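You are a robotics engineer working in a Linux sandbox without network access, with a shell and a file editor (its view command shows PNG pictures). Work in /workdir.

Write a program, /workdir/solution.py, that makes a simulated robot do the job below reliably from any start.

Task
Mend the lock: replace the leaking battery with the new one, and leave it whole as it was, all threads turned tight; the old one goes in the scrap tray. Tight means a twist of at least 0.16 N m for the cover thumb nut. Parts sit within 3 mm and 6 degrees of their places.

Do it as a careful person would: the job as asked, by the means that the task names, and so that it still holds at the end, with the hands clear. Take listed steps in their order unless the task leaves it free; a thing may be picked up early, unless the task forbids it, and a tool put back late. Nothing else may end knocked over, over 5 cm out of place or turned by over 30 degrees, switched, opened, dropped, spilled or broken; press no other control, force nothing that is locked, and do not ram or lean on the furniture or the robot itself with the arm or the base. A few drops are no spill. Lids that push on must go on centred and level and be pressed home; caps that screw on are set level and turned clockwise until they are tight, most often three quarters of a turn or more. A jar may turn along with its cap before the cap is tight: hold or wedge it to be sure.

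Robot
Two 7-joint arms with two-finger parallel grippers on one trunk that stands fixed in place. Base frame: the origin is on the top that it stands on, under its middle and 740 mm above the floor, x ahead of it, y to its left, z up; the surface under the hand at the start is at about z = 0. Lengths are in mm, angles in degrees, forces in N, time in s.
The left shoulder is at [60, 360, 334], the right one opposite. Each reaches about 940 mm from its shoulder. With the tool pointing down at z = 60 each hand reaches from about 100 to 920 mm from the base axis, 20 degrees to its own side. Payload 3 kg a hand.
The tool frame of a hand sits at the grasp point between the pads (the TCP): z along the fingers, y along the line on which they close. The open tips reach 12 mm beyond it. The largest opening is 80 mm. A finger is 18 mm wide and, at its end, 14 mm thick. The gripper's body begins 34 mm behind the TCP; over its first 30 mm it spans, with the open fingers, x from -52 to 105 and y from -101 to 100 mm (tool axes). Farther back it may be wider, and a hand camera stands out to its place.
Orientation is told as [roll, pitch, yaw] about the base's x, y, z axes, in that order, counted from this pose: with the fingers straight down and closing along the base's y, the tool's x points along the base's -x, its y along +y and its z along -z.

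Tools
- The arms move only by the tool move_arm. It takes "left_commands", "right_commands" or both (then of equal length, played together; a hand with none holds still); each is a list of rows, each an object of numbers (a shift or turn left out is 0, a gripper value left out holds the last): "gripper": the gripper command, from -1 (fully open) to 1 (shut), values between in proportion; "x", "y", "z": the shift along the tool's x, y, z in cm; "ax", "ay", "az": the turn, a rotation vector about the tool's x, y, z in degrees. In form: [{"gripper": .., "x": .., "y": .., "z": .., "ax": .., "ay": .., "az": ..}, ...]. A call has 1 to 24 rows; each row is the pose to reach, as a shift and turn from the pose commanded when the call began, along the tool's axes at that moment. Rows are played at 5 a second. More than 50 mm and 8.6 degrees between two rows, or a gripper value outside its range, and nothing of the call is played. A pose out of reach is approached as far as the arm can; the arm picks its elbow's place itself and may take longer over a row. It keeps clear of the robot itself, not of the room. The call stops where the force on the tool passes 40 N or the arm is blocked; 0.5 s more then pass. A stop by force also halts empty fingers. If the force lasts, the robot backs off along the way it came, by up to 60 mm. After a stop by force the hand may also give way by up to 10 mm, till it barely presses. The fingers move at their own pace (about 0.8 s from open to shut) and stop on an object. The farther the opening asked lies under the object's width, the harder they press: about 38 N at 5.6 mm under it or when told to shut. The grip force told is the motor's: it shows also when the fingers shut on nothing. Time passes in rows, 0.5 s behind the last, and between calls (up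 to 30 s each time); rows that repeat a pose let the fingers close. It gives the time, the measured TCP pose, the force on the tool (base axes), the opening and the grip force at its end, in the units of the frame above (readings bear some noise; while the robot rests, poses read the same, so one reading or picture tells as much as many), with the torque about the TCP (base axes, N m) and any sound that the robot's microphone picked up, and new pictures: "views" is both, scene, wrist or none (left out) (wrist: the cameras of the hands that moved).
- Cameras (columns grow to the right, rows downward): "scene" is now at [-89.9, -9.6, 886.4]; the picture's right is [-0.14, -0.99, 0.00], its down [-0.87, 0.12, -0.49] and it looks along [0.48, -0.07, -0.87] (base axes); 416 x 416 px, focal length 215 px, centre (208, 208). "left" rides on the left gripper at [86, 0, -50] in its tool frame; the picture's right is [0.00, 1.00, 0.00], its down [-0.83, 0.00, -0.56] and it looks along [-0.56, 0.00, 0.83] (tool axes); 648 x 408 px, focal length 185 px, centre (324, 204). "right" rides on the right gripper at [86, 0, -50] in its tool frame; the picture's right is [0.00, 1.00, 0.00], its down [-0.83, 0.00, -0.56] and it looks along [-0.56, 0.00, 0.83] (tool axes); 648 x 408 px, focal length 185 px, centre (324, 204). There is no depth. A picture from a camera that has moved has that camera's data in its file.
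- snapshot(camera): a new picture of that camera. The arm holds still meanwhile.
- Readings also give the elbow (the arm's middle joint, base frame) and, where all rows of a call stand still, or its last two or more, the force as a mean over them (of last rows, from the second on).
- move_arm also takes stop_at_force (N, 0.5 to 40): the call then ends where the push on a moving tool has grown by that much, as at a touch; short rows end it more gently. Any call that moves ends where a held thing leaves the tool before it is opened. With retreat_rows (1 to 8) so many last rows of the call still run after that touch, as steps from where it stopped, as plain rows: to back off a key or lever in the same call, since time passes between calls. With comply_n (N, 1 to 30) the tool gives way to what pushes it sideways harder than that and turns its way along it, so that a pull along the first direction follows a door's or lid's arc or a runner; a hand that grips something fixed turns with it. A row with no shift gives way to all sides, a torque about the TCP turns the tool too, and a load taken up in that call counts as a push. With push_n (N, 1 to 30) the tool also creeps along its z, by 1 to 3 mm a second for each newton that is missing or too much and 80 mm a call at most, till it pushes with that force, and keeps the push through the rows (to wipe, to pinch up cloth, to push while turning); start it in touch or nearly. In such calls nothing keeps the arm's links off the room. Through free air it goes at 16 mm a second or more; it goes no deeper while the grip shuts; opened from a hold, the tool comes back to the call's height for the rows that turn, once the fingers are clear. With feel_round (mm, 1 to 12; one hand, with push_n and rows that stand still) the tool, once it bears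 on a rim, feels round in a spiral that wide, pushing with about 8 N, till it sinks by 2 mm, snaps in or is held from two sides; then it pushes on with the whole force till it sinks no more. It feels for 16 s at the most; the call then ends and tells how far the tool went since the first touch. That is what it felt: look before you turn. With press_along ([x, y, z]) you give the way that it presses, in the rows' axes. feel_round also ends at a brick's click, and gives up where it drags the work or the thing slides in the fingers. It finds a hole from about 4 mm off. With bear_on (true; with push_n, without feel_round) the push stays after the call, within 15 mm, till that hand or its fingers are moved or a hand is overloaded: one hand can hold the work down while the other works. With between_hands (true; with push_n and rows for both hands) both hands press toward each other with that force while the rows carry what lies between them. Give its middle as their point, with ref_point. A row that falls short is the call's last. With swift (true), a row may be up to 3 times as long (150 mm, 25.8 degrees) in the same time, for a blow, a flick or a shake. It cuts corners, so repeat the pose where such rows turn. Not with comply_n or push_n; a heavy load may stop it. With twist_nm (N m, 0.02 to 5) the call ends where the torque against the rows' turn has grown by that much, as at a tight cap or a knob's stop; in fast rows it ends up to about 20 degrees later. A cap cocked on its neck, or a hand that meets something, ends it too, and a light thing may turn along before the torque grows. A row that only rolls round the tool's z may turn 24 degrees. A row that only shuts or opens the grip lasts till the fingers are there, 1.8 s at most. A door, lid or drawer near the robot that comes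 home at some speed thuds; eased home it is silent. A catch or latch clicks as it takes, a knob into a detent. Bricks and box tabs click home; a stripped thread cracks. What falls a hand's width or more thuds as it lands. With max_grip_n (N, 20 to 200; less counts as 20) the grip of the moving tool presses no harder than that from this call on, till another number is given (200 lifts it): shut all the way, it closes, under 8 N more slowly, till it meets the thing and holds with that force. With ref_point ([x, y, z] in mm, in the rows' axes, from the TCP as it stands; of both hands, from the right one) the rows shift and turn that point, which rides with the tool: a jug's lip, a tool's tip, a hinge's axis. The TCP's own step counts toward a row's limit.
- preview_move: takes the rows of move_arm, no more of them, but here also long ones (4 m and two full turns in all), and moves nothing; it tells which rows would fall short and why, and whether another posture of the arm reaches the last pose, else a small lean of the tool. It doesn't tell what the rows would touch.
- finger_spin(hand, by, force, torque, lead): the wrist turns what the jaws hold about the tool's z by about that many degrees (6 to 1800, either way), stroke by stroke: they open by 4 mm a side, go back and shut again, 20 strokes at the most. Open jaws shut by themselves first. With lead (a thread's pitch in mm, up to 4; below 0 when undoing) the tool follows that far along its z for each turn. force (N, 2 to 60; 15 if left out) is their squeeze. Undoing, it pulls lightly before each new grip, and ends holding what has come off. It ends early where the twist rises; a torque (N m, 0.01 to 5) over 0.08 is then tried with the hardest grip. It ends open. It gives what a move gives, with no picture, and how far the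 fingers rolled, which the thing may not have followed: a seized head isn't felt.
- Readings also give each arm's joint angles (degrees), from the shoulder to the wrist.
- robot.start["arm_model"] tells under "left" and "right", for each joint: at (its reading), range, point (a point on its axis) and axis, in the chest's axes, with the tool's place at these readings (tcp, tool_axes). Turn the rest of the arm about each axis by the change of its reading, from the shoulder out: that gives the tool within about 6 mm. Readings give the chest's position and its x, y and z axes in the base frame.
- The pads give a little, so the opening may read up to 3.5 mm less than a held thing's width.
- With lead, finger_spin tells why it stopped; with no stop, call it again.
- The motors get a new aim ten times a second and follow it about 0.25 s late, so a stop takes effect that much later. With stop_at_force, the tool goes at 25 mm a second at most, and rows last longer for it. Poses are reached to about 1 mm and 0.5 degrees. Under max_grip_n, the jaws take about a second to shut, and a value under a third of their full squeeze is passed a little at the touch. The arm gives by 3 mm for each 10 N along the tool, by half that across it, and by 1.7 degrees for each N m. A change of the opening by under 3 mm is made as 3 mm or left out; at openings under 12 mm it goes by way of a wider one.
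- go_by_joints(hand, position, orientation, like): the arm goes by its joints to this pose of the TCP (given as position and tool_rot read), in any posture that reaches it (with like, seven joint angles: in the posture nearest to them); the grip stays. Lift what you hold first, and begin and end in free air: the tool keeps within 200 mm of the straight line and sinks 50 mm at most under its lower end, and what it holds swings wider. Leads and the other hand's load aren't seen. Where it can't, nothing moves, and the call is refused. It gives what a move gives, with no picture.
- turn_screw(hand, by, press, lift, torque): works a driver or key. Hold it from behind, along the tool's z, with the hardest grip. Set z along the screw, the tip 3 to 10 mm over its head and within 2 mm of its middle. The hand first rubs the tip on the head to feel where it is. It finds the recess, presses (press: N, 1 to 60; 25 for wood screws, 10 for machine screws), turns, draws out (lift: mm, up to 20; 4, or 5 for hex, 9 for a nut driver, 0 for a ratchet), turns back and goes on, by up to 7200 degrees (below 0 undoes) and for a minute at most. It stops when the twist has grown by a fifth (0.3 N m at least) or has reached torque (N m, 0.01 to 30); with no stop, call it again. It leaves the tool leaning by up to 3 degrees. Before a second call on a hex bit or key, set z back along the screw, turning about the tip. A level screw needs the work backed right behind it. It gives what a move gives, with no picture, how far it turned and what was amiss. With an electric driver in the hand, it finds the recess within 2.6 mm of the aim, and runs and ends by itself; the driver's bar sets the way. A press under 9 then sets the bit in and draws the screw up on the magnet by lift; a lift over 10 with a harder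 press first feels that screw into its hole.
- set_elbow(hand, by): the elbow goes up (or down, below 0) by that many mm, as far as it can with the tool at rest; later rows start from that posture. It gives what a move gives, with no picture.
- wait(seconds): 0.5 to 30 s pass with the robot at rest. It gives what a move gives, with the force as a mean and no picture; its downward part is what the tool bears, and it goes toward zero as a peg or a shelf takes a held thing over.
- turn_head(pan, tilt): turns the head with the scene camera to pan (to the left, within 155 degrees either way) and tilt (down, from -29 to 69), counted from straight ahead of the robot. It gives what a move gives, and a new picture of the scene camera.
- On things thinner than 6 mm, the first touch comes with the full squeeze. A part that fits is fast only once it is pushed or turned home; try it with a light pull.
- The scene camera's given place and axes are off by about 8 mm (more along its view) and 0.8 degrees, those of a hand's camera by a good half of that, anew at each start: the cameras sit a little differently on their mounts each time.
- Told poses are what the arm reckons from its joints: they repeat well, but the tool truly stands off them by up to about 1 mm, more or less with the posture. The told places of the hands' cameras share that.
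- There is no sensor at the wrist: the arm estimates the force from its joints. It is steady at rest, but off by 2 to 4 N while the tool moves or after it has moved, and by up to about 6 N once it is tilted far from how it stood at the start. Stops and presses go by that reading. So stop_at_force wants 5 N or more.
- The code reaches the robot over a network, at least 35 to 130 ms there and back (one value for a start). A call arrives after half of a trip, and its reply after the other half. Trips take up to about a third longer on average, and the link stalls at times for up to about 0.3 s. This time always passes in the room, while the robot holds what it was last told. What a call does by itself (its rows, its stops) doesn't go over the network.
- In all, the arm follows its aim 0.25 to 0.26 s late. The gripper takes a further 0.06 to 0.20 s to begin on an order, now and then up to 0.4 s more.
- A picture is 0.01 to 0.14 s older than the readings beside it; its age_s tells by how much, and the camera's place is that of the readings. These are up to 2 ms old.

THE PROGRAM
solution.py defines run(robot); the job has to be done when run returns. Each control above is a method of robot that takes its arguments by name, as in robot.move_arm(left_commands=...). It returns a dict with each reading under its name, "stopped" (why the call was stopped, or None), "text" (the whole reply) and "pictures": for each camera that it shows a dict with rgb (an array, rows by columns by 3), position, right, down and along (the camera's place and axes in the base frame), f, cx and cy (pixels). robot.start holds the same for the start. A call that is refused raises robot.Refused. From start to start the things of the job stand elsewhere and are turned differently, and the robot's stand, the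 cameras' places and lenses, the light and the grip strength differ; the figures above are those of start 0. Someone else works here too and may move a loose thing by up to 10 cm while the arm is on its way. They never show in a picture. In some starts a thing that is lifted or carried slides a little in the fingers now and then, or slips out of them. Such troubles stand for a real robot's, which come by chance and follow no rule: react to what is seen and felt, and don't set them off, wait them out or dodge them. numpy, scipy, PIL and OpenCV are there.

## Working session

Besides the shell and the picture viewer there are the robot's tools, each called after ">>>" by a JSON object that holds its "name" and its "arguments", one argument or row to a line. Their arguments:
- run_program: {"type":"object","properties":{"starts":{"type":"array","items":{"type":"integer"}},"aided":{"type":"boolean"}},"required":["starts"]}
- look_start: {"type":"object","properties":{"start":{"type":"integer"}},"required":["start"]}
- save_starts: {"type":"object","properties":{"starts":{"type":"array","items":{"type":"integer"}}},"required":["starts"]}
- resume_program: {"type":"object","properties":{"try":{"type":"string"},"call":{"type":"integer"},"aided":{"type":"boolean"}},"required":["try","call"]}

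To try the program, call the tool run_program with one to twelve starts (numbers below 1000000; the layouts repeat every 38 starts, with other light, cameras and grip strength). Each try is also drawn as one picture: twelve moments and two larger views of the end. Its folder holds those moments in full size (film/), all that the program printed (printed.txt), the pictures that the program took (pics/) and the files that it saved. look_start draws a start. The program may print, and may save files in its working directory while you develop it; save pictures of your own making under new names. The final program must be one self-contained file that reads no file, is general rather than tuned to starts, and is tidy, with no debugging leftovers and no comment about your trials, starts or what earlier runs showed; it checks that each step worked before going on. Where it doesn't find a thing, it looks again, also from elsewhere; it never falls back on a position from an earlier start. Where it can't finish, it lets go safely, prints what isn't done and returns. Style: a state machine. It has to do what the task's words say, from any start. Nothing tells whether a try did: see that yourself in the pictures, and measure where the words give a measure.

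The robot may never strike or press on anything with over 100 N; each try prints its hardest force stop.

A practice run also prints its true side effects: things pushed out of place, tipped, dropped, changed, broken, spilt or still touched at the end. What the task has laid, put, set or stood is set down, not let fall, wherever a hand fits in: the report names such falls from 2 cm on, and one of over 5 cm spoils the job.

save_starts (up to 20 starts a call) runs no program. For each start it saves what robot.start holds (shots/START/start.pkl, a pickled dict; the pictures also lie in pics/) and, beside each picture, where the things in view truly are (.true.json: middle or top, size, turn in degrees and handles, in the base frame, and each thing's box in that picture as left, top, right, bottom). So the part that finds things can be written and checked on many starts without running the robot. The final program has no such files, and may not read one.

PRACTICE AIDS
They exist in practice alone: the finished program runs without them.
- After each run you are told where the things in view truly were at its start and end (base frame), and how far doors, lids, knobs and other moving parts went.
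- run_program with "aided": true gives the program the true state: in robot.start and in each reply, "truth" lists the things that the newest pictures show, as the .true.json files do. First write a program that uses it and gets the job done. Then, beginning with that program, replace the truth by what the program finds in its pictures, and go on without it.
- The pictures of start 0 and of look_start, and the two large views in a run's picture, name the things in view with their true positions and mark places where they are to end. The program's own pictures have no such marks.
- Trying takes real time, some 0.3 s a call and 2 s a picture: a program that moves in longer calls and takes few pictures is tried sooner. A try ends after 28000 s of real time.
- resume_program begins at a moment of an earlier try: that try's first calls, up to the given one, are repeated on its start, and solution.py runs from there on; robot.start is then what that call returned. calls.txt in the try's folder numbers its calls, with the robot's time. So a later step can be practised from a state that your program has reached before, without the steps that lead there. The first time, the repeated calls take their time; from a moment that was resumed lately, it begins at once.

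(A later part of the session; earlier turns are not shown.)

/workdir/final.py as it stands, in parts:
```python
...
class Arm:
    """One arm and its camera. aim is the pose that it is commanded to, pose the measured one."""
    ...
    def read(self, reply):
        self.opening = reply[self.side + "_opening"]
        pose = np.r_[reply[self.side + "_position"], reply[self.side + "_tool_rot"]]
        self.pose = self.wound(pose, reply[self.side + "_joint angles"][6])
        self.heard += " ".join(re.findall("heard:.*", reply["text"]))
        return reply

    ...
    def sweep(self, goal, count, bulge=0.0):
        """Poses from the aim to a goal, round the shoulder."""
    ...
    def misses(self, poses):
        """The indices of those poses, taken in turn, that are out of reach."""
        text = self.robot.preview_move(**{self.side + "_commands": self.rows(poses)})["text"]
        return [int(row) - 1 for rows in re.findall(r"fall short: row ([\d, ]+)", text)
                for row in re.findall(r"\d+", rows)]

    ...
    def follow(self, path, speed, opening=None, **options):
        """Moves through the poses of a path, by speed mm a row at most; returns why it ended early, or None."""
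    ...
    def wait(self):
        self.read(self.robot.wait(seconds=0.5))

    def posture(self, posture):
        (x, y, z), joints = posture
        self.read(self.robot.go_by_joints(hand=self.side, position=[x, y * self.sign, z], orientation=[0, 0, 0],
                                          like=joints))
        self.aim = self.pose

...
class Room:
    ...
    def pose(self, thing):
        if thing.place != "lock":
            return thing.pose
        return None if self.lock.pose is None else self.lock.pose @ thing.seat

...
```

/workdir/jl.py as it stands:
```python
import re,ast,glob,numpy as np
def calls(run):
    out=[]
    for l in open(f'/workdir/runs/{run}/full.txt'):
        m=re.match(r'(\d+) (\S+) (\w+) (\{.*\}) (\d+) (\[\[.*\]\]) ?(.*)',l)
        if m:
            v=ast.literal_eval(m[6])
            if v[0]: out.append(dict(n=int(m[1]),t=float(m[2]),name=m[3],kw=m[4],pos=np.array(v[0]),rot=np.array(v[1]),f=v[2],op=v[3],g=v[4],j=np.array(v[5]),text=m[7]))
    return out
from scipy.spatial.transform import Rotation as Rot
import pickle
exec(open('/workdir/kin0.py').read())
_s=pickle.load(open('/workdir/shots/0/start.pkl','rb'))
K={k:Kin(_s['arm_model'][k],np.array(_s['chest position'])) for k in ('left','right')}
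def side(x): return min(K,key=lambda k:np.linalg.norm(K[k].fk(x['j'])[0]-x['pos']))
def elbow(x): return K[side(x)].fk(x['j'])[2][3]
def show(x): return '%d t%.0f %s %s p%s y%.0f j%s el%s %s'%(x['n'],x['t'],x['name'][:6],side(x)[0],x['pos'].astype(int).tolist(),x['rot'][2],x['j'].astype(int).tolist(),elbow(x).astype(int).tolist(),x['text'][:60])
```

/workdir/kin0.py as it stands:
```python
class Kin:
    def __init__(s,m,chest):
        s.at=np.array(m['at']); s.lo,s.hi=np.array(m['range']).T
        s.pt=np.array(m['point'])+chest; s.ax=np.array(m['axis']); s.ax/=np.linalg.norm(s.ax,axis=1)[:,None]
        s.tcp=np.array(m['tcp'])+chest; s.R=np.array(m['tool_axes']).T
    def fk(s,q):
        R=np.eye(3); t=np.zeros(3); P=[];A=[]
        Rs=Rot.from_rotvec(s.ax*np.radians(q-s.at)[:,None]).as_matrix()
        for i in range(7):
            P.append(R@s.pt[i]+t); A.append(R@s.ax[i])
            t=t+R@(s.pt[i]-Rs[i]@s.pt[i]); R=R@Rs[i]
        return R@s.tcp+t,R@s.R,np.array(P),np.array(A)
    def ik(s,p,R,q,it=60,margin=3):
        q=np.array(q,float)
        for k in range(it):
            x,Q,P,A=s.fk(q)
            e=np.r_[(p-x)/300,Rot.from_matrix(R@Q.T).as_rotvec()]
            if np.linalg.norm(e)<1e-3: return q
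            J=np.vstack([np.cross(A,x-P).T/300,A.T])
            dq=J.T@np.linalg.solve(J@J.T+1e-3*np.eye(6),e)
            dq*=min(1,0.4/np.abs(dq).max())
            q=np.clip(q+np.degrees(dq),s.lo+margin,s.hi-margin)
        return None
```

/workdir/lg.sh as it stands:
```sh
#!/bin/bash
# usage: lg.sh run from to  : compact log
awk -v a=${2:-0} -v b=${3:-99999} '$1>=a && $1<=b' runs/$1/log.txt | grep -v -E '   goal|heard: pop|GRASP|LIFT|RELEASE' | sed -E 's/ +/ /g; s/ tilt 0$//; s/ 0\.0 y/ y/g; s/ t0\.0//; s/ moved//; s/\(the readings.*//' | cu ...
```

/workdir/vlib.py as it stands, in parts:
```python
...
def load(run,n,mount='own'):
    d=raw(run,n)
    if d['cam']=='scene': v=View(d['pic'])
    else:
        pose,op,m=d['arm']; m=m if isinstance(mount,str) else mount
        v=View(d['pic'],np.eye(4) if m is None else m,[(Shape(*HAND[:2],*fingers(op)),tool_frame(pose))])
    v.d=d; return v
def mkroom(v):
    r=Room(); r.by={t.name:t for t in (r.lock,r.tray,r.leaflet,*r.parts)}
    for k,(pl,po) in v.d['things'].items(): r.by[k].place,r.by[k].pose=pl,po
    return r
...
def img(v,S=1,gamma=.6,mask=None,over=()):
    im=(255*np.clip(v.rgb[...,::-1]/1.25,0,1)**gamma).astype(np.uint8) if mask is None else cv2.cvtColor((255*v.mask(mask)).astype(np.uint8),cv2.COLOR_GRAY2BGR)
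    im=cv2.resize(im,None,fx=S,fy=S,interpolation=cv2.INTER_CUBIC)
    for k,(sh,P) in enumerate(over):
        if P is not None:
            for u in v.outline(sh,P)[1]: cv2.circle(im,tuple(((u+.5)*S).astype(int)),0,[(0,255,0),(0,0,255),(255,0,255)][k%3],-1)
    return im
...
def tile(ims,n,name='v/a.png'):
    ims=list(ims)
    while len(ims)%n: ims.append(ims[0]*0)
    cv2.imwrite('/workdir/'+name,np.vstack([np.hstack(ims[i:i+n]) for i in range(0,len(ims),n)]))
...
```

View /workdir/runs/019_start14/film.png

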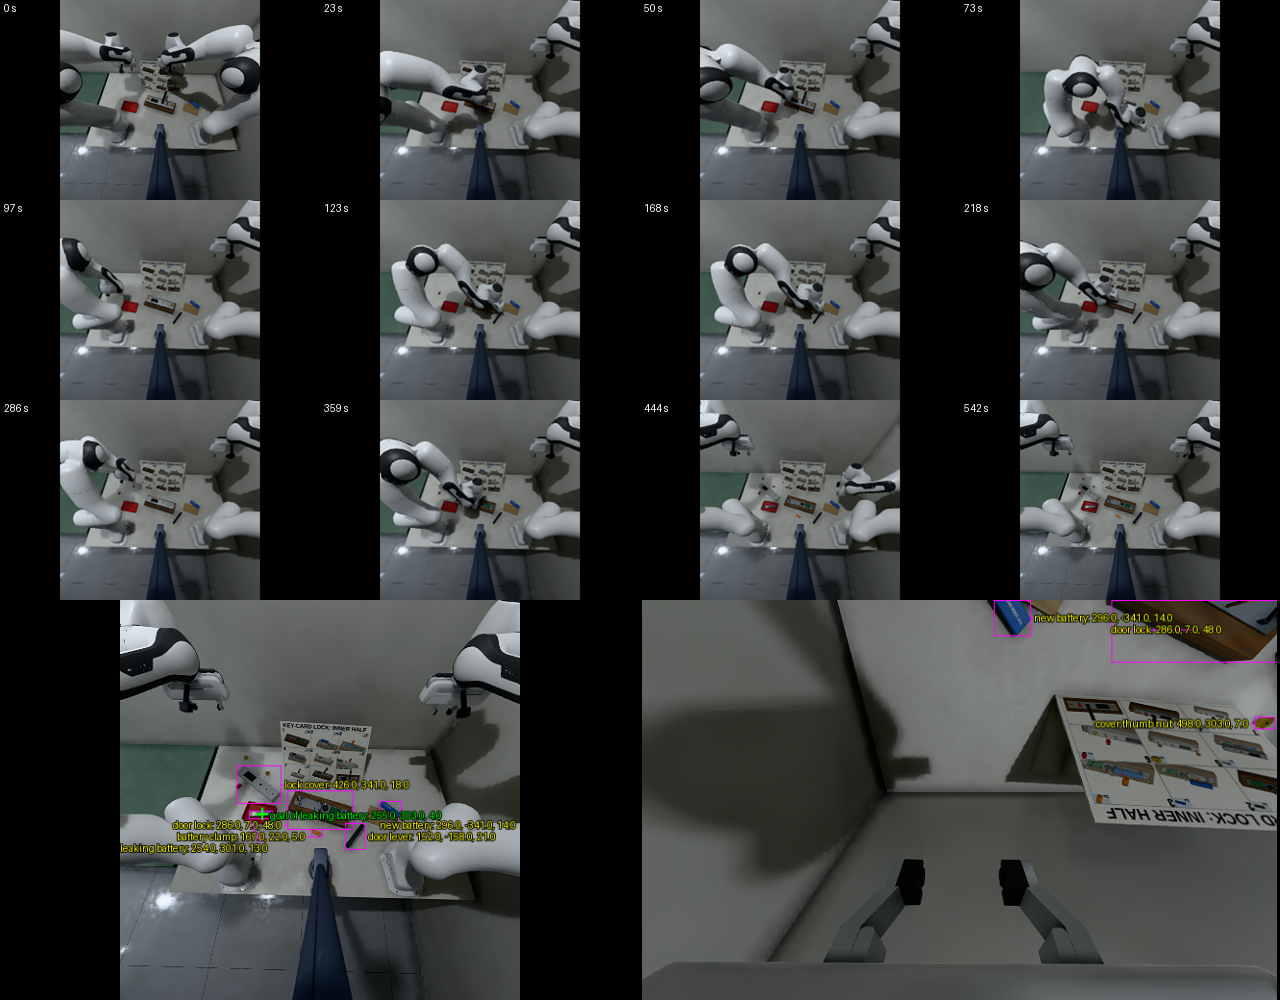

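```bash
cd /workdir && awk '$1>=250 && $1<=262 || $1>=296 && $1<=309' runs/019_start14/full.txt | sed -E 's/\.[0-9]+([],])/\1/g; s/\[None.*None\]//; s/hardest press of base, trunk or arm so far: 39 N//' | cut -c1-300; cat runs/019_start14/printed.txt | head -3
```

```text
250 426.7 preview_move {} 8  every row is in reach
251 426.7 preview_move {} 19  every row is in reach
252 430.6 move_arm {} 13 [[394, -38, 100], [0, -0, 27], [0, -0, 0], 80, 0, [75, 13, -28, 144, 16, 23, 4]] 
253 433.8 move_arm {} 13 [[384, -286, 134], [0, 0, -42], [1, 1, 0], 80, 0, [56, -17, -52, 167, -30, 26, 76]] 
254 434.9 wait {'seconds': 0.5} 0 [[383, -285, 134], [0, 0, -42], [1, 1, 0], 80, 0, [56, -17, -52, 167, -30, 26, 76]] 
255 435.7 move_arm {} 1 [[386, -285, 135], [0, 0, -42], [2, 0, 0], 80, 0, [57, -17, -52, 166, -30, 26, 75]] 
256 435.7 snapshot {'camera': 'right'} 0  taken
257 435.7 preview_move {} 8  every row is in reach
258 439.8 move_arm {} 16 [[394, -345, 174], [0, -0, 52], [1, 0, 1], 80, 0, [57, -38, -64, 163, -49, 46, -15]] 
259 439.8 snapshot {'camera': 'right'} 0  taken
260 439.8 preview_move {} 8  every row is in reach
261 442.7 move_arm {} 14 [[394, -362, 139], [0, 0, 76], [1, -0, 1], 80, 0, [62, -32, -75, 163, -54, 40, -39]] the right forearm leant on something, up to 39 N |  | stopped in row 6 (right hand): the arm was blocked (forearm on something outside); the commanded pose is now the measured one
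262 443.8 wait {'seconds': 0.5} 0 [[394, -362, 139], [0, 0, 76], [1, -0, 1], 80, 0, [62, -32, -75, 163, -54, 40, -39]] 
296 496.3 preview_move {} 8  every row is in reach
297 496.3 preview_move {} 16  every row is in reach
298 506.2 move_arm {} 15 [[298, -343, 91], [10, 4, 46], [1, -0, 0], 44, 0, [-53, -25, 71, 173, 54, 39, -81]] 
299 506.2 snapshot {'camera': 'right'} 0  taken
300 507.7 move_arm {} 3 [[305, -347, 56], [10, 4, 46], [2, 0, 0], 44, 0, [-83, -9, 97, 172, 46, 22, -78]] 
301 508.8 wait {'seconds': 0.5} 0 [[304, -347, 56], [10, 4, 46], [2, 0, 0], 44, 0, [-83, -9, 97, 172, 46, 22, -78]] 
302 509.6 move_arm {} 1 [[303, -345, 56], [11, 3, 45], [2, 0, 1], 44, 0, [-83, -9, 97, 172, 46, 22, -78]] 
303 512.2 move_arm {'stop_at_force': 8.0} 10 [[297, -342, 20], [11, 3, 45], [1, -0, 2], 44, 0, [-107, -21, 129, 167, 74, 26, -97]] 
304 513.7 move_arm {'max_grip_n': 200} 1 [[297, -342, 20], [11, 3, 45], [1, -0, 2], 29, 42, [-107, -21, 129, 167, 74, 26, -97]] 
305 513.7 snapshot {'camera': 'right'} 0  taken
306 515.3 move_arm {} 2 [[296, -342, 31], [11, 3, 45], [0, 0, 1], 29, 43, [-104, -17, 124, 169, 68, 24, -92]] 
307 515.3 preview_move {} 8  right hand would fall short: row 7 (row 7: the arm would meet the robot's body; short by 76.0 mm and 0.0 degrees; another posture of the arm reaches the last pose)
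308 515.3 preview_move {} 8  right hand would fall short: row 7 (row 7: the arm would meet the robot's body; short by 37.0 mm and 0.0 degrees; another posture of the arm reaches the last pose)
309 516.9 wait {'seconds': 0.5} 0 [[297, -342, 31], [11, 3, 45], [0, 0, 1], 29, 43, [-104, -17, 124, 169, 68, 24, -92]] 
LAY (near nut): it slipped out of the fingers
FIND (new battery): the right arm stopped: stopped in row 6 (right hand): the arm was blocked (forearm on something outside); the commanded pose is now the measured one
LAY (new battery): the right arm can't reach a place for it
```

```bash
cd /workdir && W=150 ./lg.sh 019_start24 0 215 | grep -v "refit.*lock" | head -50;  python3 - <<'E'
exec(open('/workdir/jl.py').read())
c=calls('019_start24')
ii=[k for k,x in enumerate(c) if 'out of reach' in x['text']]
print([c[i]['n'] for i in ii])
for i in (ii[0],ii[-1]):
  for x in c[i-3:i+1]: print(show(x).replace(', ',' '), x['text'][60:190])
E
```

```text
 0.0 #0 SURVEY 
 8.7 #5 survey lock None ; leaflet (600.0 -65.7 -0.0 y-88.0) ; scrap tray (354.0 102.0 -0.0 y142.1 t0.0) ; new battery (260.0 -310.0 y0.0 t0.0) ERR 10
 11.2 #6 survey lock None ; leaflet (600.0 -65.7 -0.0 y-88.0) ; scrap tray (354.0 102.0 -0.0 y142.1 t0.0) ; new battery (260.0 -310.0 y0.0 t0.0) ERR 1
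 13.2 #7 survey lock (144.0 -66.0 y-102.0) ERR 8.1 6.3 y-3.0 tilt 0; leaflet (600.0 -65.7 -0.0 y-88.0 t0.0) ; scrap tray (354.0 102.0 -0.0 y142.1 t0.0
 15.9 #8 FIND lock l
 28.3 #18 calib p6 3 (138.1 -56.3 y-99.5) ERR -0.5 -0.9 y-0.5 tilt 0 mount [ 2.2 1.3 -1.6] 4.0s
 28.3 #18 settle lock table ERR -0.5 -0.9 y-0.5
 28.3 #18 FIND scrap tray l
 43.0 #28 recog p9 3 scrap tray (343.9 111.3 -0.0 y145.1) 0.93 2.8s
 43.0 #28 settle scrap tray table ERR 1.1 0.4 y0.1
 43.0 #28 REACH lever l
 53.7 #33 refit p10 lever 0.86/0.07 (0.4 0.5 y-0.3) ERR -0.6 0.3 -0.0 y-0.7
 53.7 #33 TROUBLE the lever is not where it should be
 53.7 #33 RECOVER lever l
 57.5 #36 FIND lock l
 69.6 #48 recog p13 3 lock (138.3 -56.4 y-99.5) 0.88 7.9s
 69.6 #48 settle lock table ERR -0.5 -0.8 y-0.5
 69.6 #48 FIND lever l
 88.2 #58 recog p16 3 lever None False 11.0s
 88.2 #58 FIND lever l
 109.3 #67 recog p19 3 lever (133.4 -81.0 75.0 y-99.4 t2.0) 0.81 11.3s
 109.3 #67 FIND lever l
 130.7 #76 recog p22 3 lever (105.9 -54.6 -3.2 y170.2 t22.7) 0.71 9.4s
 130.7 #76 settle lever loose ERR -23.6 -32.2 -77.2 y-90.8
 130.7 #76 REACH lever l
 130.7 #80 grip [ -0. 0. 26. -3.4 -12.9 -57.2]
 143.6 #82 refit p23 lever 0.36/0.24 (-0.0 -0.5 -0.0 y0.3 t0.1) ERR -24.1 -32.1 -77.2 y-90.5
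 143.6 #82 TROUBLE the lever is not where it should be
 143.6 #82 RECOVER lever l
 147.2 #85 FIND lock l
 158.5 #95 recog p26 3 lock (138.1 -56.4 y-99.5) 0.89 6.1s
 158.5 #95 settle lock table ERR -0.5 -1.0 y-0.5
 158.5 #95 FIND lever l
 168.7 #100 ! move_arm left hand out of reach, approached as far as the arm can: row 4 (row 4: the arm would meet the robot's body; short by 2.0 mm an
 168.7 #100 TROUBLE the left arm stopped: out of reach
 168.7 #100 RECOVER lever l
 171.7 #103 FIND lock l
 181.4 #112 recog p30 3 lock (138.2 -56.6 y-99.5) 0.89 6.9s
 181.4 #112 settle lock table ERR -0.3 -0.9 y-0.5
 181.4 #112 FIND lever l
 198.8 #121 recog p33 3 lever (132.1 -83.0 73.1 y-100.4 t2.6) 0.51 8.5s
 198.8 #121 settle lever lock ERR 0.4 -1.8 -0.9 y-1.4
 198.8 #121 REACH lever l
 214.3 #125 refit p34 lever 0.82/0.29 (0.4 0.2 y-0.3) ERR -0.5 0.3 -0.0 y-0.6
[100, 440, 484, 525, 564, 601, 638, 679]
91 t154 wait l p[139 -56 215] y-129 j[-40 21 117 148 -26 45 -30] el[166 354 642]  
94 t158 move_a l p[138 -116 170] y-26 j[-29 -12 111 139 19 37 40] el[13 244 635]  
97 t167 move_a l p[106 -114 129] y-29 j[-44 -14 130 141 21 31 40] el[9 224 626]  
100 t169 move_a l p[106 -106 130] y-44 j[-57 -10 143 143 12 29 31] el[37 232 633] left hand out of reach approached as far as the arm can: ro w 4 (row 4: the arm would meet the robot's body; short by 2.0 mm and 4.0 degrees)
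675 t1087 move_a l p[336 84 89] y-117 j[-15 11 54 156 -27 19 -52] el[181 324 634]  
676 t1090 move_a l p[137 -55 112] y-100 j[-32 -12 117 151 27 25 -39] el[10 240 633]  
678 t1091 move_a l p[137 -55 112] y-100 j[-32 -12 116 151 27 25 -39] el[10 240 633]  
679 t1096 move_a l p[137 -56 70] y-100 j[-81 -13 164 151 13 16 -29] el[60 207 622] left hand out of reach approached as far as the arm can: ro w 12 (row 12: the arm would meet the robot's body; short by 3.0 mm and 0.0 degrees)
```

```bash
cd /workdir && python3 - <<'E'
exec(open('vlib.py').read())
ims=[]
for n in (10,34):
    v=load('019_start24',n); r=mkroom(v); p=r.by['lever']; P=r.pose(p)
    ims+= [img(v,1,over=[(p.shape,P)])[60:330,110:540], img(v,1,mask='black')[60:330,110:540]]
tile(ims,2)
exec(open('/workdir/jl.py').read())
c=calls('019_start24')
for x in c:
    if 433<=x['n']<=443: print(show(x).replace(', ',' '), x['text'][60:190])
E
awk '$1>=433 && $1<=437' runs/019_start24/full.txt | grep preview | cut -c1-250;  W=150 ./lg.sh 019_start24 215 660 | grep -v "refit\|held\|touch" | tr '\n' '|' | cut -c1-2500
```

```text
434 t723 move_a l p[341 62 88] y-118 j[-57 -25 113 150 52 29 -107] el[33 178 604]  
435 t727 move_a l p[138 -55 110] y-99 j[-24 -20 110 149 40 30 -49] el[-33 232 620]  
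436 t728 wait l p[139 -55 110] y-99 j[-24 -20 110 149 40 30 -49] el[-33 232 620]  
437 t729 move_a l p[136 -56 112] y-99 j[-32 -13 116 151 27 25 -39] el[8 240 633]  
439 t730 move_a l p[136 -56 112] y-99 j[-32 -13 116 151 27 25 -39] el[8 240 633]  
440 t734 move_a l p[136 -56 73] y-99 j[-81 -12 164 151 11 16 -28] el[61 210 624] left hand out of reach approached as far as the arm can: ro w 11 (row 11: the arm would meet the robot's body; short by 3.0 mm and 0.0 degrees)
441 t735 wait l p[136 -56 73] y-99 j[-81 -12 164 151 11 16 -28] el[61 210 624]  
433 719.3 preview_move {} 20 [None, None, None, None, None, None] every row is in reach
 221.4 #130 LAY lever l| 237.7 #140 REACH thumb turn l| 250.3 #149 LAY thumb turn l| 261.7 #158 REACH far nut l| 270.4 #165 UNSCREW far nut l| 270.4 #167 range 118| 355.9 #192 LAY far nut l| 369.3 #202 REACH near nut l| 379.2 #210 UNSCREW near nut l| 379.2 #212 range 225| 446.5 #228 LAY near nut l| 457.6 #237 REACH cover l| 468.2 #246 LAY cover l| 482.2 #256 REACH clamp l| 493.5 #265 LAY clamp l| 504.6 #274 REACH old battery l| 515.1 #283 DISCARD old battery l| 543.5 #298 FIND lock r| 554.7 #310 calib p64 3 (135.9 -55.9 y-99.3) ERR 0.0 -1.1 y-0.3 tilt 0 mount [2.5 1. 8.9] 1.6s| 554.7 #310 settle lock table ERR 0.0 -1.1 y-0.3| 554.7 #310 FIND new battery r| 566.8 #320 recog p67 3 new battery (249.4 -296.3 7.8 y-4.9 t3.8) 0.93 5.9s| 566.8 #320 settle new battery loose ERR -1.7 0.6 -0.2 y0.1| 582.2 #325 REACH new battery l| 582.2 #328 grip [ 0. -0. 16. 0. 0. -180.]| 598.8 #339 LAY new battery l| 612.0 #350 REACH new battery l| 626.9 #359 SEAT new battery l| 638.3 #368 FASTEN new battery l| 640.8 #371 REACH clamp l| 650.7 #380 SEAT clamp l| 658.4 #386 FASTEN clamp l|
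```

View /workdir/v/a.png

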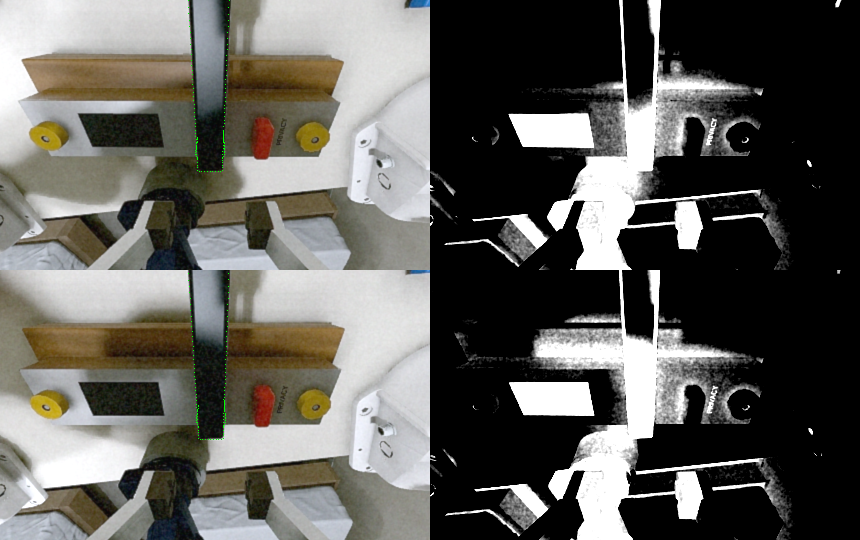

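```bash
cd /workdir && grep -n -B7 -A14 "TROUBLE" runs/019_start12/log.txt | cut -d- -f2- | grep -v "goal\|LIFT" | sed -E 's/ +/ /g; s/ tilt 0$//; s/ moved//' | cut -c1-120; grep -B6 -A4 "   !.*\(force\|lean\|block\)" runs/019_start31/log.txt | cut -c1-220
```

```text
 858.2 #540 REACH thumb turn l
 863.3 #544 refit p66 thumb turn 0.99/0.97 (0.1 0.1 0.0 y-0.3 t0.0) ERR 0.1 0.8 0.0 y-0.5
 863.3 #544 GRASP thumb turn l
 867.2 #546 ! move_arm stopped in row 10 (left hand): the arm was blocked (arm near the robot's body); the commanded pos
 868.2 #547 ! move_arm stopped in row 3 (left hand): the arm was blocked (arm near the robot's body); the commanded pose
 868.9 #548 ! move_arm stopped in row 1 (left hand): the arm was blocked (arm near the robot's body); the commanded pose
 868.9 #548 touch z20.9
203: 868.9 #548 TROUBLE the fingers did not get it
 868.9 #548 RECOVER thumb turn l
 872.9 #551 FIND lock l
 883.5 #561 recog p69 3 lock (208.8 -118.2 0.0 y-118.1 t0.0) 0.88 6.6s
 883.5 #561 settle lock table ERR -0.6 -0.6 0.0 y-0.1
 883.5 #561 FIND thumb turn l
 900.3 #572 recog p72 3 thumb turn (141.0 25.0 0.1 y66.2 t2.5) 0.83 5.8s
 900.3 #572 settle thumb turn table ERR -0.0 0.0 0.0 y5.2
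 900.3 #572 REACH thumb turn l
 908.0 #575 refit p73 thumb turn 1.00/0.95 (0.1 1.1 0.0 y-4.4 t0.0) ERR -0.1 1.1 0.0 y0.8
 908.0 #575 GRASP thumb turn l
 913.2 #579 held p74 0.80 d 2.0 -1.5 a2.7 op 12.5 ERR -0.3 0.8 0.0 y-0.3
 914.6 #580 SEAT thumb turn l
 923.8 #587 refit p75 lock 0.69/0.76 (0.3 0.0 0.0 y-0.1 t0.0) ERR -0.3 -0.5 0.0 y-0.2
 638.2 #374 LIFT far nut l
 638.2 #375    held p63 0.92 d 0.7 -1.1 a0.2 op 23.9 ERR -0.2 0.5 0.0 y-8.4 tilt 0
 639.7 #376 SEAT far nut l
 648.0 #381    refit p64 lock 0.83/0.91 moved (0.1 1.1 0.0 y-0.3 t0.0) ERR -0.1 1.7 0.0 y-0.8 tilt 0
 648.0 #381    held p64 0.80 d 1.1 -1.7 a3.5 op 23.9 ERR -0.6 0.2 -0.4 y-8.4 tilt 1
 651.6 #384    goal [301.0, -193.9, 93.2, 0.0, 0.0, -96.8]
 653.6 #385    ! move_arm stopped in row 7 (left hand): the force on the tool passed its limit at 40 N (the readings are from after the stop); the commanded pose is now the measured one
 653.6 #385    touch z93.2
 653.6 #385 FASTEN far nut l
 653.6 #387    range 225
 733.5 #426 RELEASE far nut l
```

```bash
cd /workdir && W=150 ./lg.sh 019_start15 480 800 | grep -v "refit.* lock" | head -70; for s in 0 7 12 14 15 24 31 36; do echo -n "$s: "; grep -E "FEEL|LAY (new|clamp|cover)|SEAT" runs/019_start$s/log.txt | awk '{printf "%s %s,", ($3=="FEEL"?"FEEL":$3), ($3=="FEEL"?"":$4)}'; echo; done
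```

```text
 483.9 #346 recog p49 3 lock (210.0 -92.6 y-88.6) 0.85 4.7s
 483.9 #346 settle lock table ERR -0.4 0.0 y0.4
 497.1 #350 FIND new battery r
 509.0 #361 recog p52 3 new battery (239.8 -365.3 0.4 y56.8 t4.3) 0.89 8.4s
 509.0 #361 settle new battery table ERR 0.5 0.5 y-0.2
 530.3 #366 REACH new battery l
 530.3 #375 grip [ 0. 0. 16. 0. 0. 160.]
 541.0 #381 refit p53 new battery 0.97/0.90 (-1.2 -0.3 y0.1) ERR -0.8 0.2 y-0.1
 546.3 #385 held p54 0.90 d -4.8 0.0 a0.6 op 29.2 ERR 3.5 0.2 0.2 y-0.1
 548.0 #386 LAY new battery l
 562.0 #394 held p55 0.92 d -0.1 3.4 a0.7 op 29.2 ERR -1.6 0.1 4.1 y0.1 tilt 1
 565.8 #396 touch z22.7
 568.5 #399 refit p56 new battery 0.94/0.89 (2.0 -0.7 y-0.4) ERR 0.3 -0.9 y-0.2
 568.5 #399 REACH new battery l
 576.3 #403 refit p57 new battery 1.00/0.88 (0.8 0.3 y0.3) ERR 1.1 -0.6 y0.1
 581.6 #407 held p58 0.94 d -1.3 -0.0 a-0.2 op 29.6 ERR 0.8 -0.2 y0.1
 583.2 #408 SEAT new battery l
 593.3 #415 held p59 0.94 d -0.0 -0.0 a-0.1 op 29.6 ERR 0.6 0.5 0.3 y0.5
 597.3 #417 touch z57.0
 597.3 #417 FASTEN new battery l
 599.9 #420 refit p60 new battery 1.00/0.88 (1.4 -0.3 y0.5) ERR 0.7 -0.6 -0.0 y0.8
 599.9 #420 REACH clamp l
 606.1 #426 refit p61 clamp 1.00/0.98 (-0.6 0.0 y0.4) ERR 0.3 -0.8 y1.0
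 611.8 #430 held p62 0.79 d -0.3 -0.4 a1.9 op 49.1 ERR -0.9 -0.1 0.1 y0.2
 613.2 #431 SEAT clamp l
 620.0 #436 held p63 1.00 d 0.5 0.7 a-0.6 op 49.1 ERR 0.3 -0.3 1.5 y0.4
 624.8 #439 touch z73.2
 624.8 #439 FASTEN clamp l
 627.5 #442 refit p64 clamp 1.00/0.77 (0.3 0.6 y-0.0) ERR 0.2 -0.4 y0.2
 627.5 #442 REACH cover l
 630.3 #446 refit p65 cover 0.98/0.89 (-0.2 -0.1 y-0.0) ERR 0.0 -0.2 y-0.4
 636.1 #450 held p66 0.98 d -0.8 0.0 a0.2 op 57.7 ERR -0.2 -0.3 0.1 y-0.2
 637.7 #451 SEAT cover l
 639.6 #454 ! move_arm stopped in row 5 (left hand): the held thing left the tool; the commanded pose is now the measured one
 639.6 #454 TROUBLE it slipped out of the fingers
 639.6 #454 RECOVER cover l
 643.7 #457 FIND lock l
 655.2 #467 recog p69 3 lock (210.2 -92.5 y-88.6) 0.86 3.8s
 655.2 #467 settle lock table ERR -0.5 0.2 y0.4
 655.2 #467 FIND cover l
 669.8 #477 recog p72 3 cover (356.1 -89.9 0.1 y-87.1 t0.3) 0.81 10.9s
 669.8 #477 settle cover table ERR -0.2 -0.9 y-0.1
 669.8 #477 REACH cover l
 684.6 #481 refit p73 cover 0.99/1.00 (0.4 0.5 y0.0) ERR 0.3 -0.4 y-0.1
 690.4 #485 held p74 0.98 d -0.2 -0.2 a0.5 op 57.7 ERR 0.5 0.6 -0.1 y0.0
 692.0 #486 SEAT cover l
 696.6 #490 held p75 0.98 d -0.1 -0.1 a0.3 op 57.7 ERR -0.2 0.4 1.1 y0.2
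 701.5 #492 touch z67.9
 701.5 #492 FASTEN cover l
 704.1 #495 refit p76 cover 0.99/0.95 (1.3 0.5 y0.1) ERR 0.4 -0.3 -0.0 y0.2
 704.1 #495 REACH near nut l
 709.8 #499 refit p77 near nut 1.00/0.86 (-0.2 0.0 y-0.0) ERR 0.0 0.1 y-12.0
 715.1 #503 held p78 0.92 d 0.1 -0.1 a0.4 op 23.4 ERR 0.8 -0.2 y-12.2
 716.8 #504 SEAT near nut l
 723.4 #510 held p79 0.86 d -0.9 -0.2 a-0.2 op 23.4 ERR 0.1 0.1 -0.6 y-12.7
 727.0 #512 touch z93.4
 727.0 #512 FASTEN near nut l
 727.0 #514 range 225
0: LAY cover,LAY clamp,LAY new,SEAT new,SEAT clamp,SEAT cover,SEAT near,SEAT far,SEAT thumb,SEAT lever,
7: LAY cover,LAY clamp,LAY new,SEAT new,SEAT clamp,FEEL ,SEAT cover,SEAT near,
12: LAY cover,LAY clamp,LAY new,SEAT new,FEEL ,SEAT clamp,FEEL ,SEAT cover,FEEL ,SEAT near,FEEL ,SEAT far,SEAT thumb,SEAT thumb,FEEL ,SEAT lever,FEEL ,
14: LAY cover,LAY clamp,LAY new,LAY new,LAY new,LAY new,LAY new,LAY new,LAY new,LAY new,
15: LAY cover,LAY clamp,LAY new,LAY new,SEAT new,SEAT clamp,SEAT cover,SEAT cover,SEAT near,SEAT far,SEAT thumb,SEAT lever,
24: LAY cover,LAY clamp,LAY new,SEAT new,SEAT clamp,SEAT cover,LAY cover,SEAT cover,LAY cover,SEAT cover,LAY cover,SEAT cover,LAY cover,SEAT cover,LAY cover,SEAT cover,LAY cover,SEAT cover,LAY cover,SEAT cover,LAY cover,SEAT cover,
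31: LAY cover,LAY clamp,LAY new,SEAT new,SEAT clamp,FEEL ,SEAT cover,SEAT near,SEAT far,SEAT thumb,SEAT lever,FEEL ,
36: LAY cover,LAY clamp,LAY new,SEAT new,FEEL ,SEAT clamp,FEEL ,SEAT cover,SEAT near,SEAT far,FEEL ,SEAT thumb,SEAT lever,
```

```bash
cd /workdir && W=150 ./lg.sh 019_start15 395 484 | grep -v "refit.* lock" | head -40; python3 - <<'E'
exec(open('/workdir/jl.py').read())
for x in calls('019_start15'):
    if 318<=x['n']<=334: print(show(x).replace(', ',' '),x['rot'][:2],x['op'])
print()
for x in calls('019_start31'):
    if 382<=x['n']<=388: print(show(x).replace(', ',' '),x['f'],x['op'])
E
for s in 0 7 12 15 31 36; do grep -B3 -A4 FEEL runs/019_start$s/log.txt | grep -E "goal|touch|FEEL|FASTEN" | awk '{$1="";$2="";print}' | tr '\n' ' ' | sed -E 's/, 0.0, 0.0, [-0-9.]+//g; s/, -?0.0, -?0.0, [-0-9.]+//g; s/ +/ /g; s/ l /\n/g'; done
```

```text
 406.9 #225 recog p41 3 new battery (242.7 -367.6 6.4 y85.6 t14.4) 0.93 6.3s
 406.9 #225 settle new battery loose ERR 0.5 -1.7 6.4 y-0.4 tilt 11
 406.9 #225 REACH new battery r
 406.9 #273 TROUBLE the right arm can't reach it
 406.9 #273 RECOVER new battery r
 432.2 #281 FIND lock l
 446.7 #293 recog p44 3 lock (210.0 -92.7 y-88.6) 0.78 3.6s
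 446.7 #293 settle lock table ERR -0.3 0.1 y0.4
 446.7 #293 REACH new battery l
 446.7 #322 grip [ -0. 0. 16. -13.8 -8.6 146. ]
 458.0 #325 refit p45 new battery 0.99/0.90 (-0.6 -0.2 -0.1 y0.6 t0.1) ERR -0.1 -1.8 6.4 y0.1 tilt 11
 463.9 #329 held p46 0.87 d -2.4 6.0 a4.2 op 29.2 ERR 0.6 -0.5 6.0 y-0.1
 465.5 #330 LAY new battery l
 467.6 #333 ! move_arm stopped in row 4 (left hand): the held thing left the tool; the commanded pose is now the measured one
 467.6 #333 TROUBLE it slipped out of the fingers
 467.6 #333 RECOVER new battery l
 471.8 #336 FIND lock l
 483.9 #346 recog p49 3 lock (210.0 -92.6 y-88.6) 0.85 4.7s
 483.9 #346 settle lock table ERR -0.4 0.0 y0.4
324 t458 move_a l p[238 -366 91] y-130 j[63 53 17 76 -13 50 -48] el[173 81 461]  [-0.1 -4. ] 72.9
326 t460 move_a l p[240 -364 57] y-129 j[63 56 16 75 -13 47 -47] el[176 75 442]  [-0.1 -4. ] 72.9
327 t462 move_a l p[239 -367 21] y-129 j[64 60 15 72 -14 46 -47] el[176 66 418]  [-0.1 -4. ] 72.9
328 t464 move_a l p[239 -367 21] y-129 j[64 60 15 72 -14 45 -47] el[176 67 418]  [-0.1 -4. ] 29.2
330 t466 move_a l p[238 -366 31] y-129 j[64 59 16 73 -14 46 -47] el[176 69 426]  [-0.1 -4. ] 29.2
333 t468 move_a l p[272 -318 64] y-130 j[57 49 17 88 -14 42 -51] el[194 101 480] stopped in row 4 (left hand): the held thing left the tool;  [ 0.  -4.1] 0.0
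334 t469 wait l p[272 -318 64] y-130 j[57 49 17 87 -14 43 -51] el[194 100 479]  [-0.1 -4. ] 0.0

382 t650 move_a l p[300 -194 113] y-97 j[-70 -37 134 113 38 44 -55] el[33 114 547]  [0.3, 0.7, 0.1] 23.9
383 t651 wait l p[301 -193 113] y-97 j[-70 -38 134 113 38 44 -55] el[33 114 547]  [0.4, 0.7, 0.0] 23.9
384 t652 move_a l p[300 -193 111] y-96 j[-70 -38 134 113 38 44 -54] el[32 112 545]  [0.4, 1.1, 0.0] 23.9
385 t654 move_a l p[300 -194 93] y-97 j[-71 -40 136 112 40 43 -56] el[33 104 535] stopped in row 7 (left hand): the force on the tool passed i [-0.7, 1.8, 1.4] 23.8
388 t655 move_a l p[300 -194 93] y-96 j[-71 -40 136 112 40 43 -56] el[33 104 535]  [-0.6, 1.7, 0.9] 23.8
 goal [174.8, -87.2, 71.6] touch z82.5 FEEL [175.9, -85.5, 71.8] FASTEN clamp
 goal [232.1, -76.4, 60.4, 0.0, 1.5, -118.1] touch z65.2 FEEL [230.5, -79.6, 61.1] FASTEN new battery
goal [218.4, -101.9, 70.7, 0.0, 1.3, -118.1] touch z82.5 FEEL [220.6, -99.6, 71.5] FASTEN clamp
goal [208.5, -120.7, 68.3] touch z84.6 FEEL [210.2, -119.2, 68.3] FASTEN cover
goal [264.5, -15.0, 94.8, -0.0, 4.3, -118.2] touch z100.7 FEEL [263.3, -17.4, 93.2] FASTEN near nut
goal [174.8, -180.0, 88.9] touch z100.6 FEEL [176.0, -180.8, 89.9] FASTEN thumb turn
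goal [193.9, -139.9, 98.4, 0.0, 0.8, -208.2] touch z121.2 FEEL [197.5, -142.2, 100.7] FASTEN lever
 goal [215.4, -87.8, 71.9] touch z82.4 FEEL [214.4, -86.5, 71.7] FASTEN clamp
goal [243.6, -124.1, 99.9, 0.0, 0.5, -141.5] touch z122.1 FEEL [245.7, -122.8, 101.7] FASTEN lever
 goal [217.6, -127.5, 57.0] touch z63.2 FEEL [217.4, -126.3, 57.0] FASTEN new battery
goal [224.8, -152.1, 71.9] touch z82.9 FEEL [224.7, -148.7, 72.3] FASTEN clamp
goal [264.5, -279.2, 95.8, 0.0, 2.0, -118.0] touch z101.4 FEEL [264.5, -280.3, 94.1] FASTEN far nut
```

```bash
cd /workdir && python3 - <<'E'
exec(open('/workdir/jl.py').read())
for x in calls('019_start12'):
    if 543<=x['n']<=548 or 574<=x['n']<=578: print(show(x).replace(', ',' '),x['op'])
E
cat > src/x_e1.py <<'E'

exec(open('/workdir/src/x_layouts.py').read()) if False else None
def run(robot):
    R=Arm(robot,'right'); L=Arm(robot,'left')
    for arm in (L,R):
        arm.follow(np.r_[arm.aim[:2], max(arm.aim[2], 380), arm.aim[3:]], 45.0, 80); arm.posture(arm.PARKED)
    log=open('log.txt','w')
    def sh(a,tag,extra=''):
        r=robot.wait(seconds=0.5); a.read(r); s=a.side
        print('%5.1f'%r['t'],tag,s[0],np.round(a.pose).astype(int).tolist(),'j',np.round(r[s+'_joint angles']).astype(int).tolist(),'el',np.round(r[s+'_elbow']).astype(int).tolist(),extra,file=log,flush=True)
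    def mv(a,p,tag):
        p=np.array(p,float)
        e=a.follow(a.sweep(p,12)[1:],40.0); sh(a,tag,str(e)[:90] if e else '')
    def up(a,by=400):
        try:
            r=robot.set_elbow(hand=a.side,by=by); a.read(r); a.aim=a.pose; sh(a,' elbow',[l for l in r['text'].split('\n') if not l.startswith(('left_','right_','chest','head','t:','stops'))][:2])
        except robot.Refused as e: print('refused',e,file=log)
    for like in ([5,-10,0,138,0,53,0],[-25,-15,35,138,10,53,0]):
      for x,y,yaw in ((296,-342,46),(246,-502,-33),(240,-405,39)):
        R.posture(((480,300,330),like)); sh(R,'ready')
        az=np.arctan2(y+360,x-60)
        mv(R,[60+380*np.cos(az),-360+380*np.sin(az),200,0,0,yaw],'entry')
        mv(R,[x,y,110,0,0,yaw],'hover'); mv(R,[x,y,50,0,0,yaw],'low'); up(R)
        mv(R,[60+380*np.cos(az),-360+380*np.sin(az),80,0,0,yaw],'out'); up(R)
        mv(R,[330,-100,200,0,0,yaw+30],'mid'); up(R); mv(R,[480,-300,330,0,0,0],'back')
    R.posture(R.PARKED); L.posture(L.READY); sh(L,'ready')
    for p in ([285,8,200,0,0,-107],[285,-100,150,0,0,-190],[140,-56,150,0,0,-100],[500,300,100,0,0,-100],[300,230,100,0,0,-100],[200,-200,100,0,0,-20],[500,400,100,0,0,60]):
        mv(L,p,'go'); up(L)
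E
cat final.py src/x_e1.py > solution.py
```

```text
543 t863 move_a l p[140 25 85] y-29 j[100 1 -23 165 2 12 45] el[76 271 647]  30.1
545 t865 move_a l p[140 25 51] y-29 j[99 10 -16 163 25 6 28] el[60 222 629]  30.1
546 t867 move_a l p[139 25 23] y-30 j[88 17 -3 160 33 2 21] el[69 187 611] stopped in row 10 (left hand): the arm was blocked (arm near 30.1
547 t868 move_a l p[140 24 20] y-30 j[87 17 -2 160 34 1 21] el[70 185 609] stopped in row 3 (left hand): the arm was blocked (arm near  30.1
548 t869 move_a l p[140 24 20] y-30 j[87 17 -2 160 34 1 21] el[70 184 609] stopped in row 1 (left hand): the arm was blocked (arm near  30.1
574 t908 move_a l p[140 25 84] y-24 j[68 1 7 165 -1 12 53] el[82 272 647]  30.1
576 t909 move_a l p[139 25 51] y-28 j[73 9 2 164 -3 6 50] el[95 230 631]  30.1
577 t912 move_a l p[140 25 15] y-28 j[75 18 0 162 -4 0 51] el[104 186 606]  30.1
578 t913 move_a l p[140 25 15] y-28 j[75 18 0 162 -4 0 51] el[104 186 606]  12.5
```

>>> {"name": "run_program", "arguments": {
  "starts": [36],
  "aided": true
}}

```text
start 36: the program ran to its end; ended at 259 s after 155 calls; force stops 1, the hardest at 40 N; side effects: lock lever is still touched; picture: runs/020_start36/film.png
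truly, at the start (base frame, mm): door lock middle [231.0, -171.0, 48.0], turned -73.0 degrees; new battery middle [246.0, -502.0, 17.0], turned -32.0 degrees; lock cover middle [231.0, -171.0, 55.0], turned -73.0 degrees; cover thumb nut middle [264.0, -282.0, 80.0], turned -73.0 degrees; thumb turn middle [251.0, -238.0, 85.0], turned -73.0 degrees; door lever middle [288.0, -181.0, 95.0], turned -73.0 degrees; lock scrap top [282.0, 108.0, 4.0], turned -81.0 degrees; leaflet middle [539.0, -272.0, 133.0], turned -90.0 degrees; scrap tray middle [282.0, 108.0, 15.0], turned -81.0 degrees; parts board middle [247.0, -473.0, 4.0], turned -98.0 degrees
truly, at the end (base frame, mm): door lock middle [281.0, -176.0, 72.0], turned -74.0 degrees; new battery middle [246.0, -502.0, 17.0], turned -32.0 degrees; lock cover middle [286.0, -174.0, 76.0], turned -74.0 degrees; cover thumb nut middle [337.0, -280.0, 93.0], turned -74.0 degrees; thumb turn middle [328.0, -235.0, 96.0], turned -74.0 degrees; door lever middle [357.0, -185.0, 64.0], turned -77.0 degrees; lock scrap top [282.0, 108.0, 4.0], turned -81.0 degrees; leaflet middle [547.0, -272.0, 133.0], turned -88.0 degrees; scrap tray middle [282.0, 108.0, 15.0], turned -81.0 degrees; parts board middle [247.0, -473.0, 4.0], turned -98.0 degrees
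```

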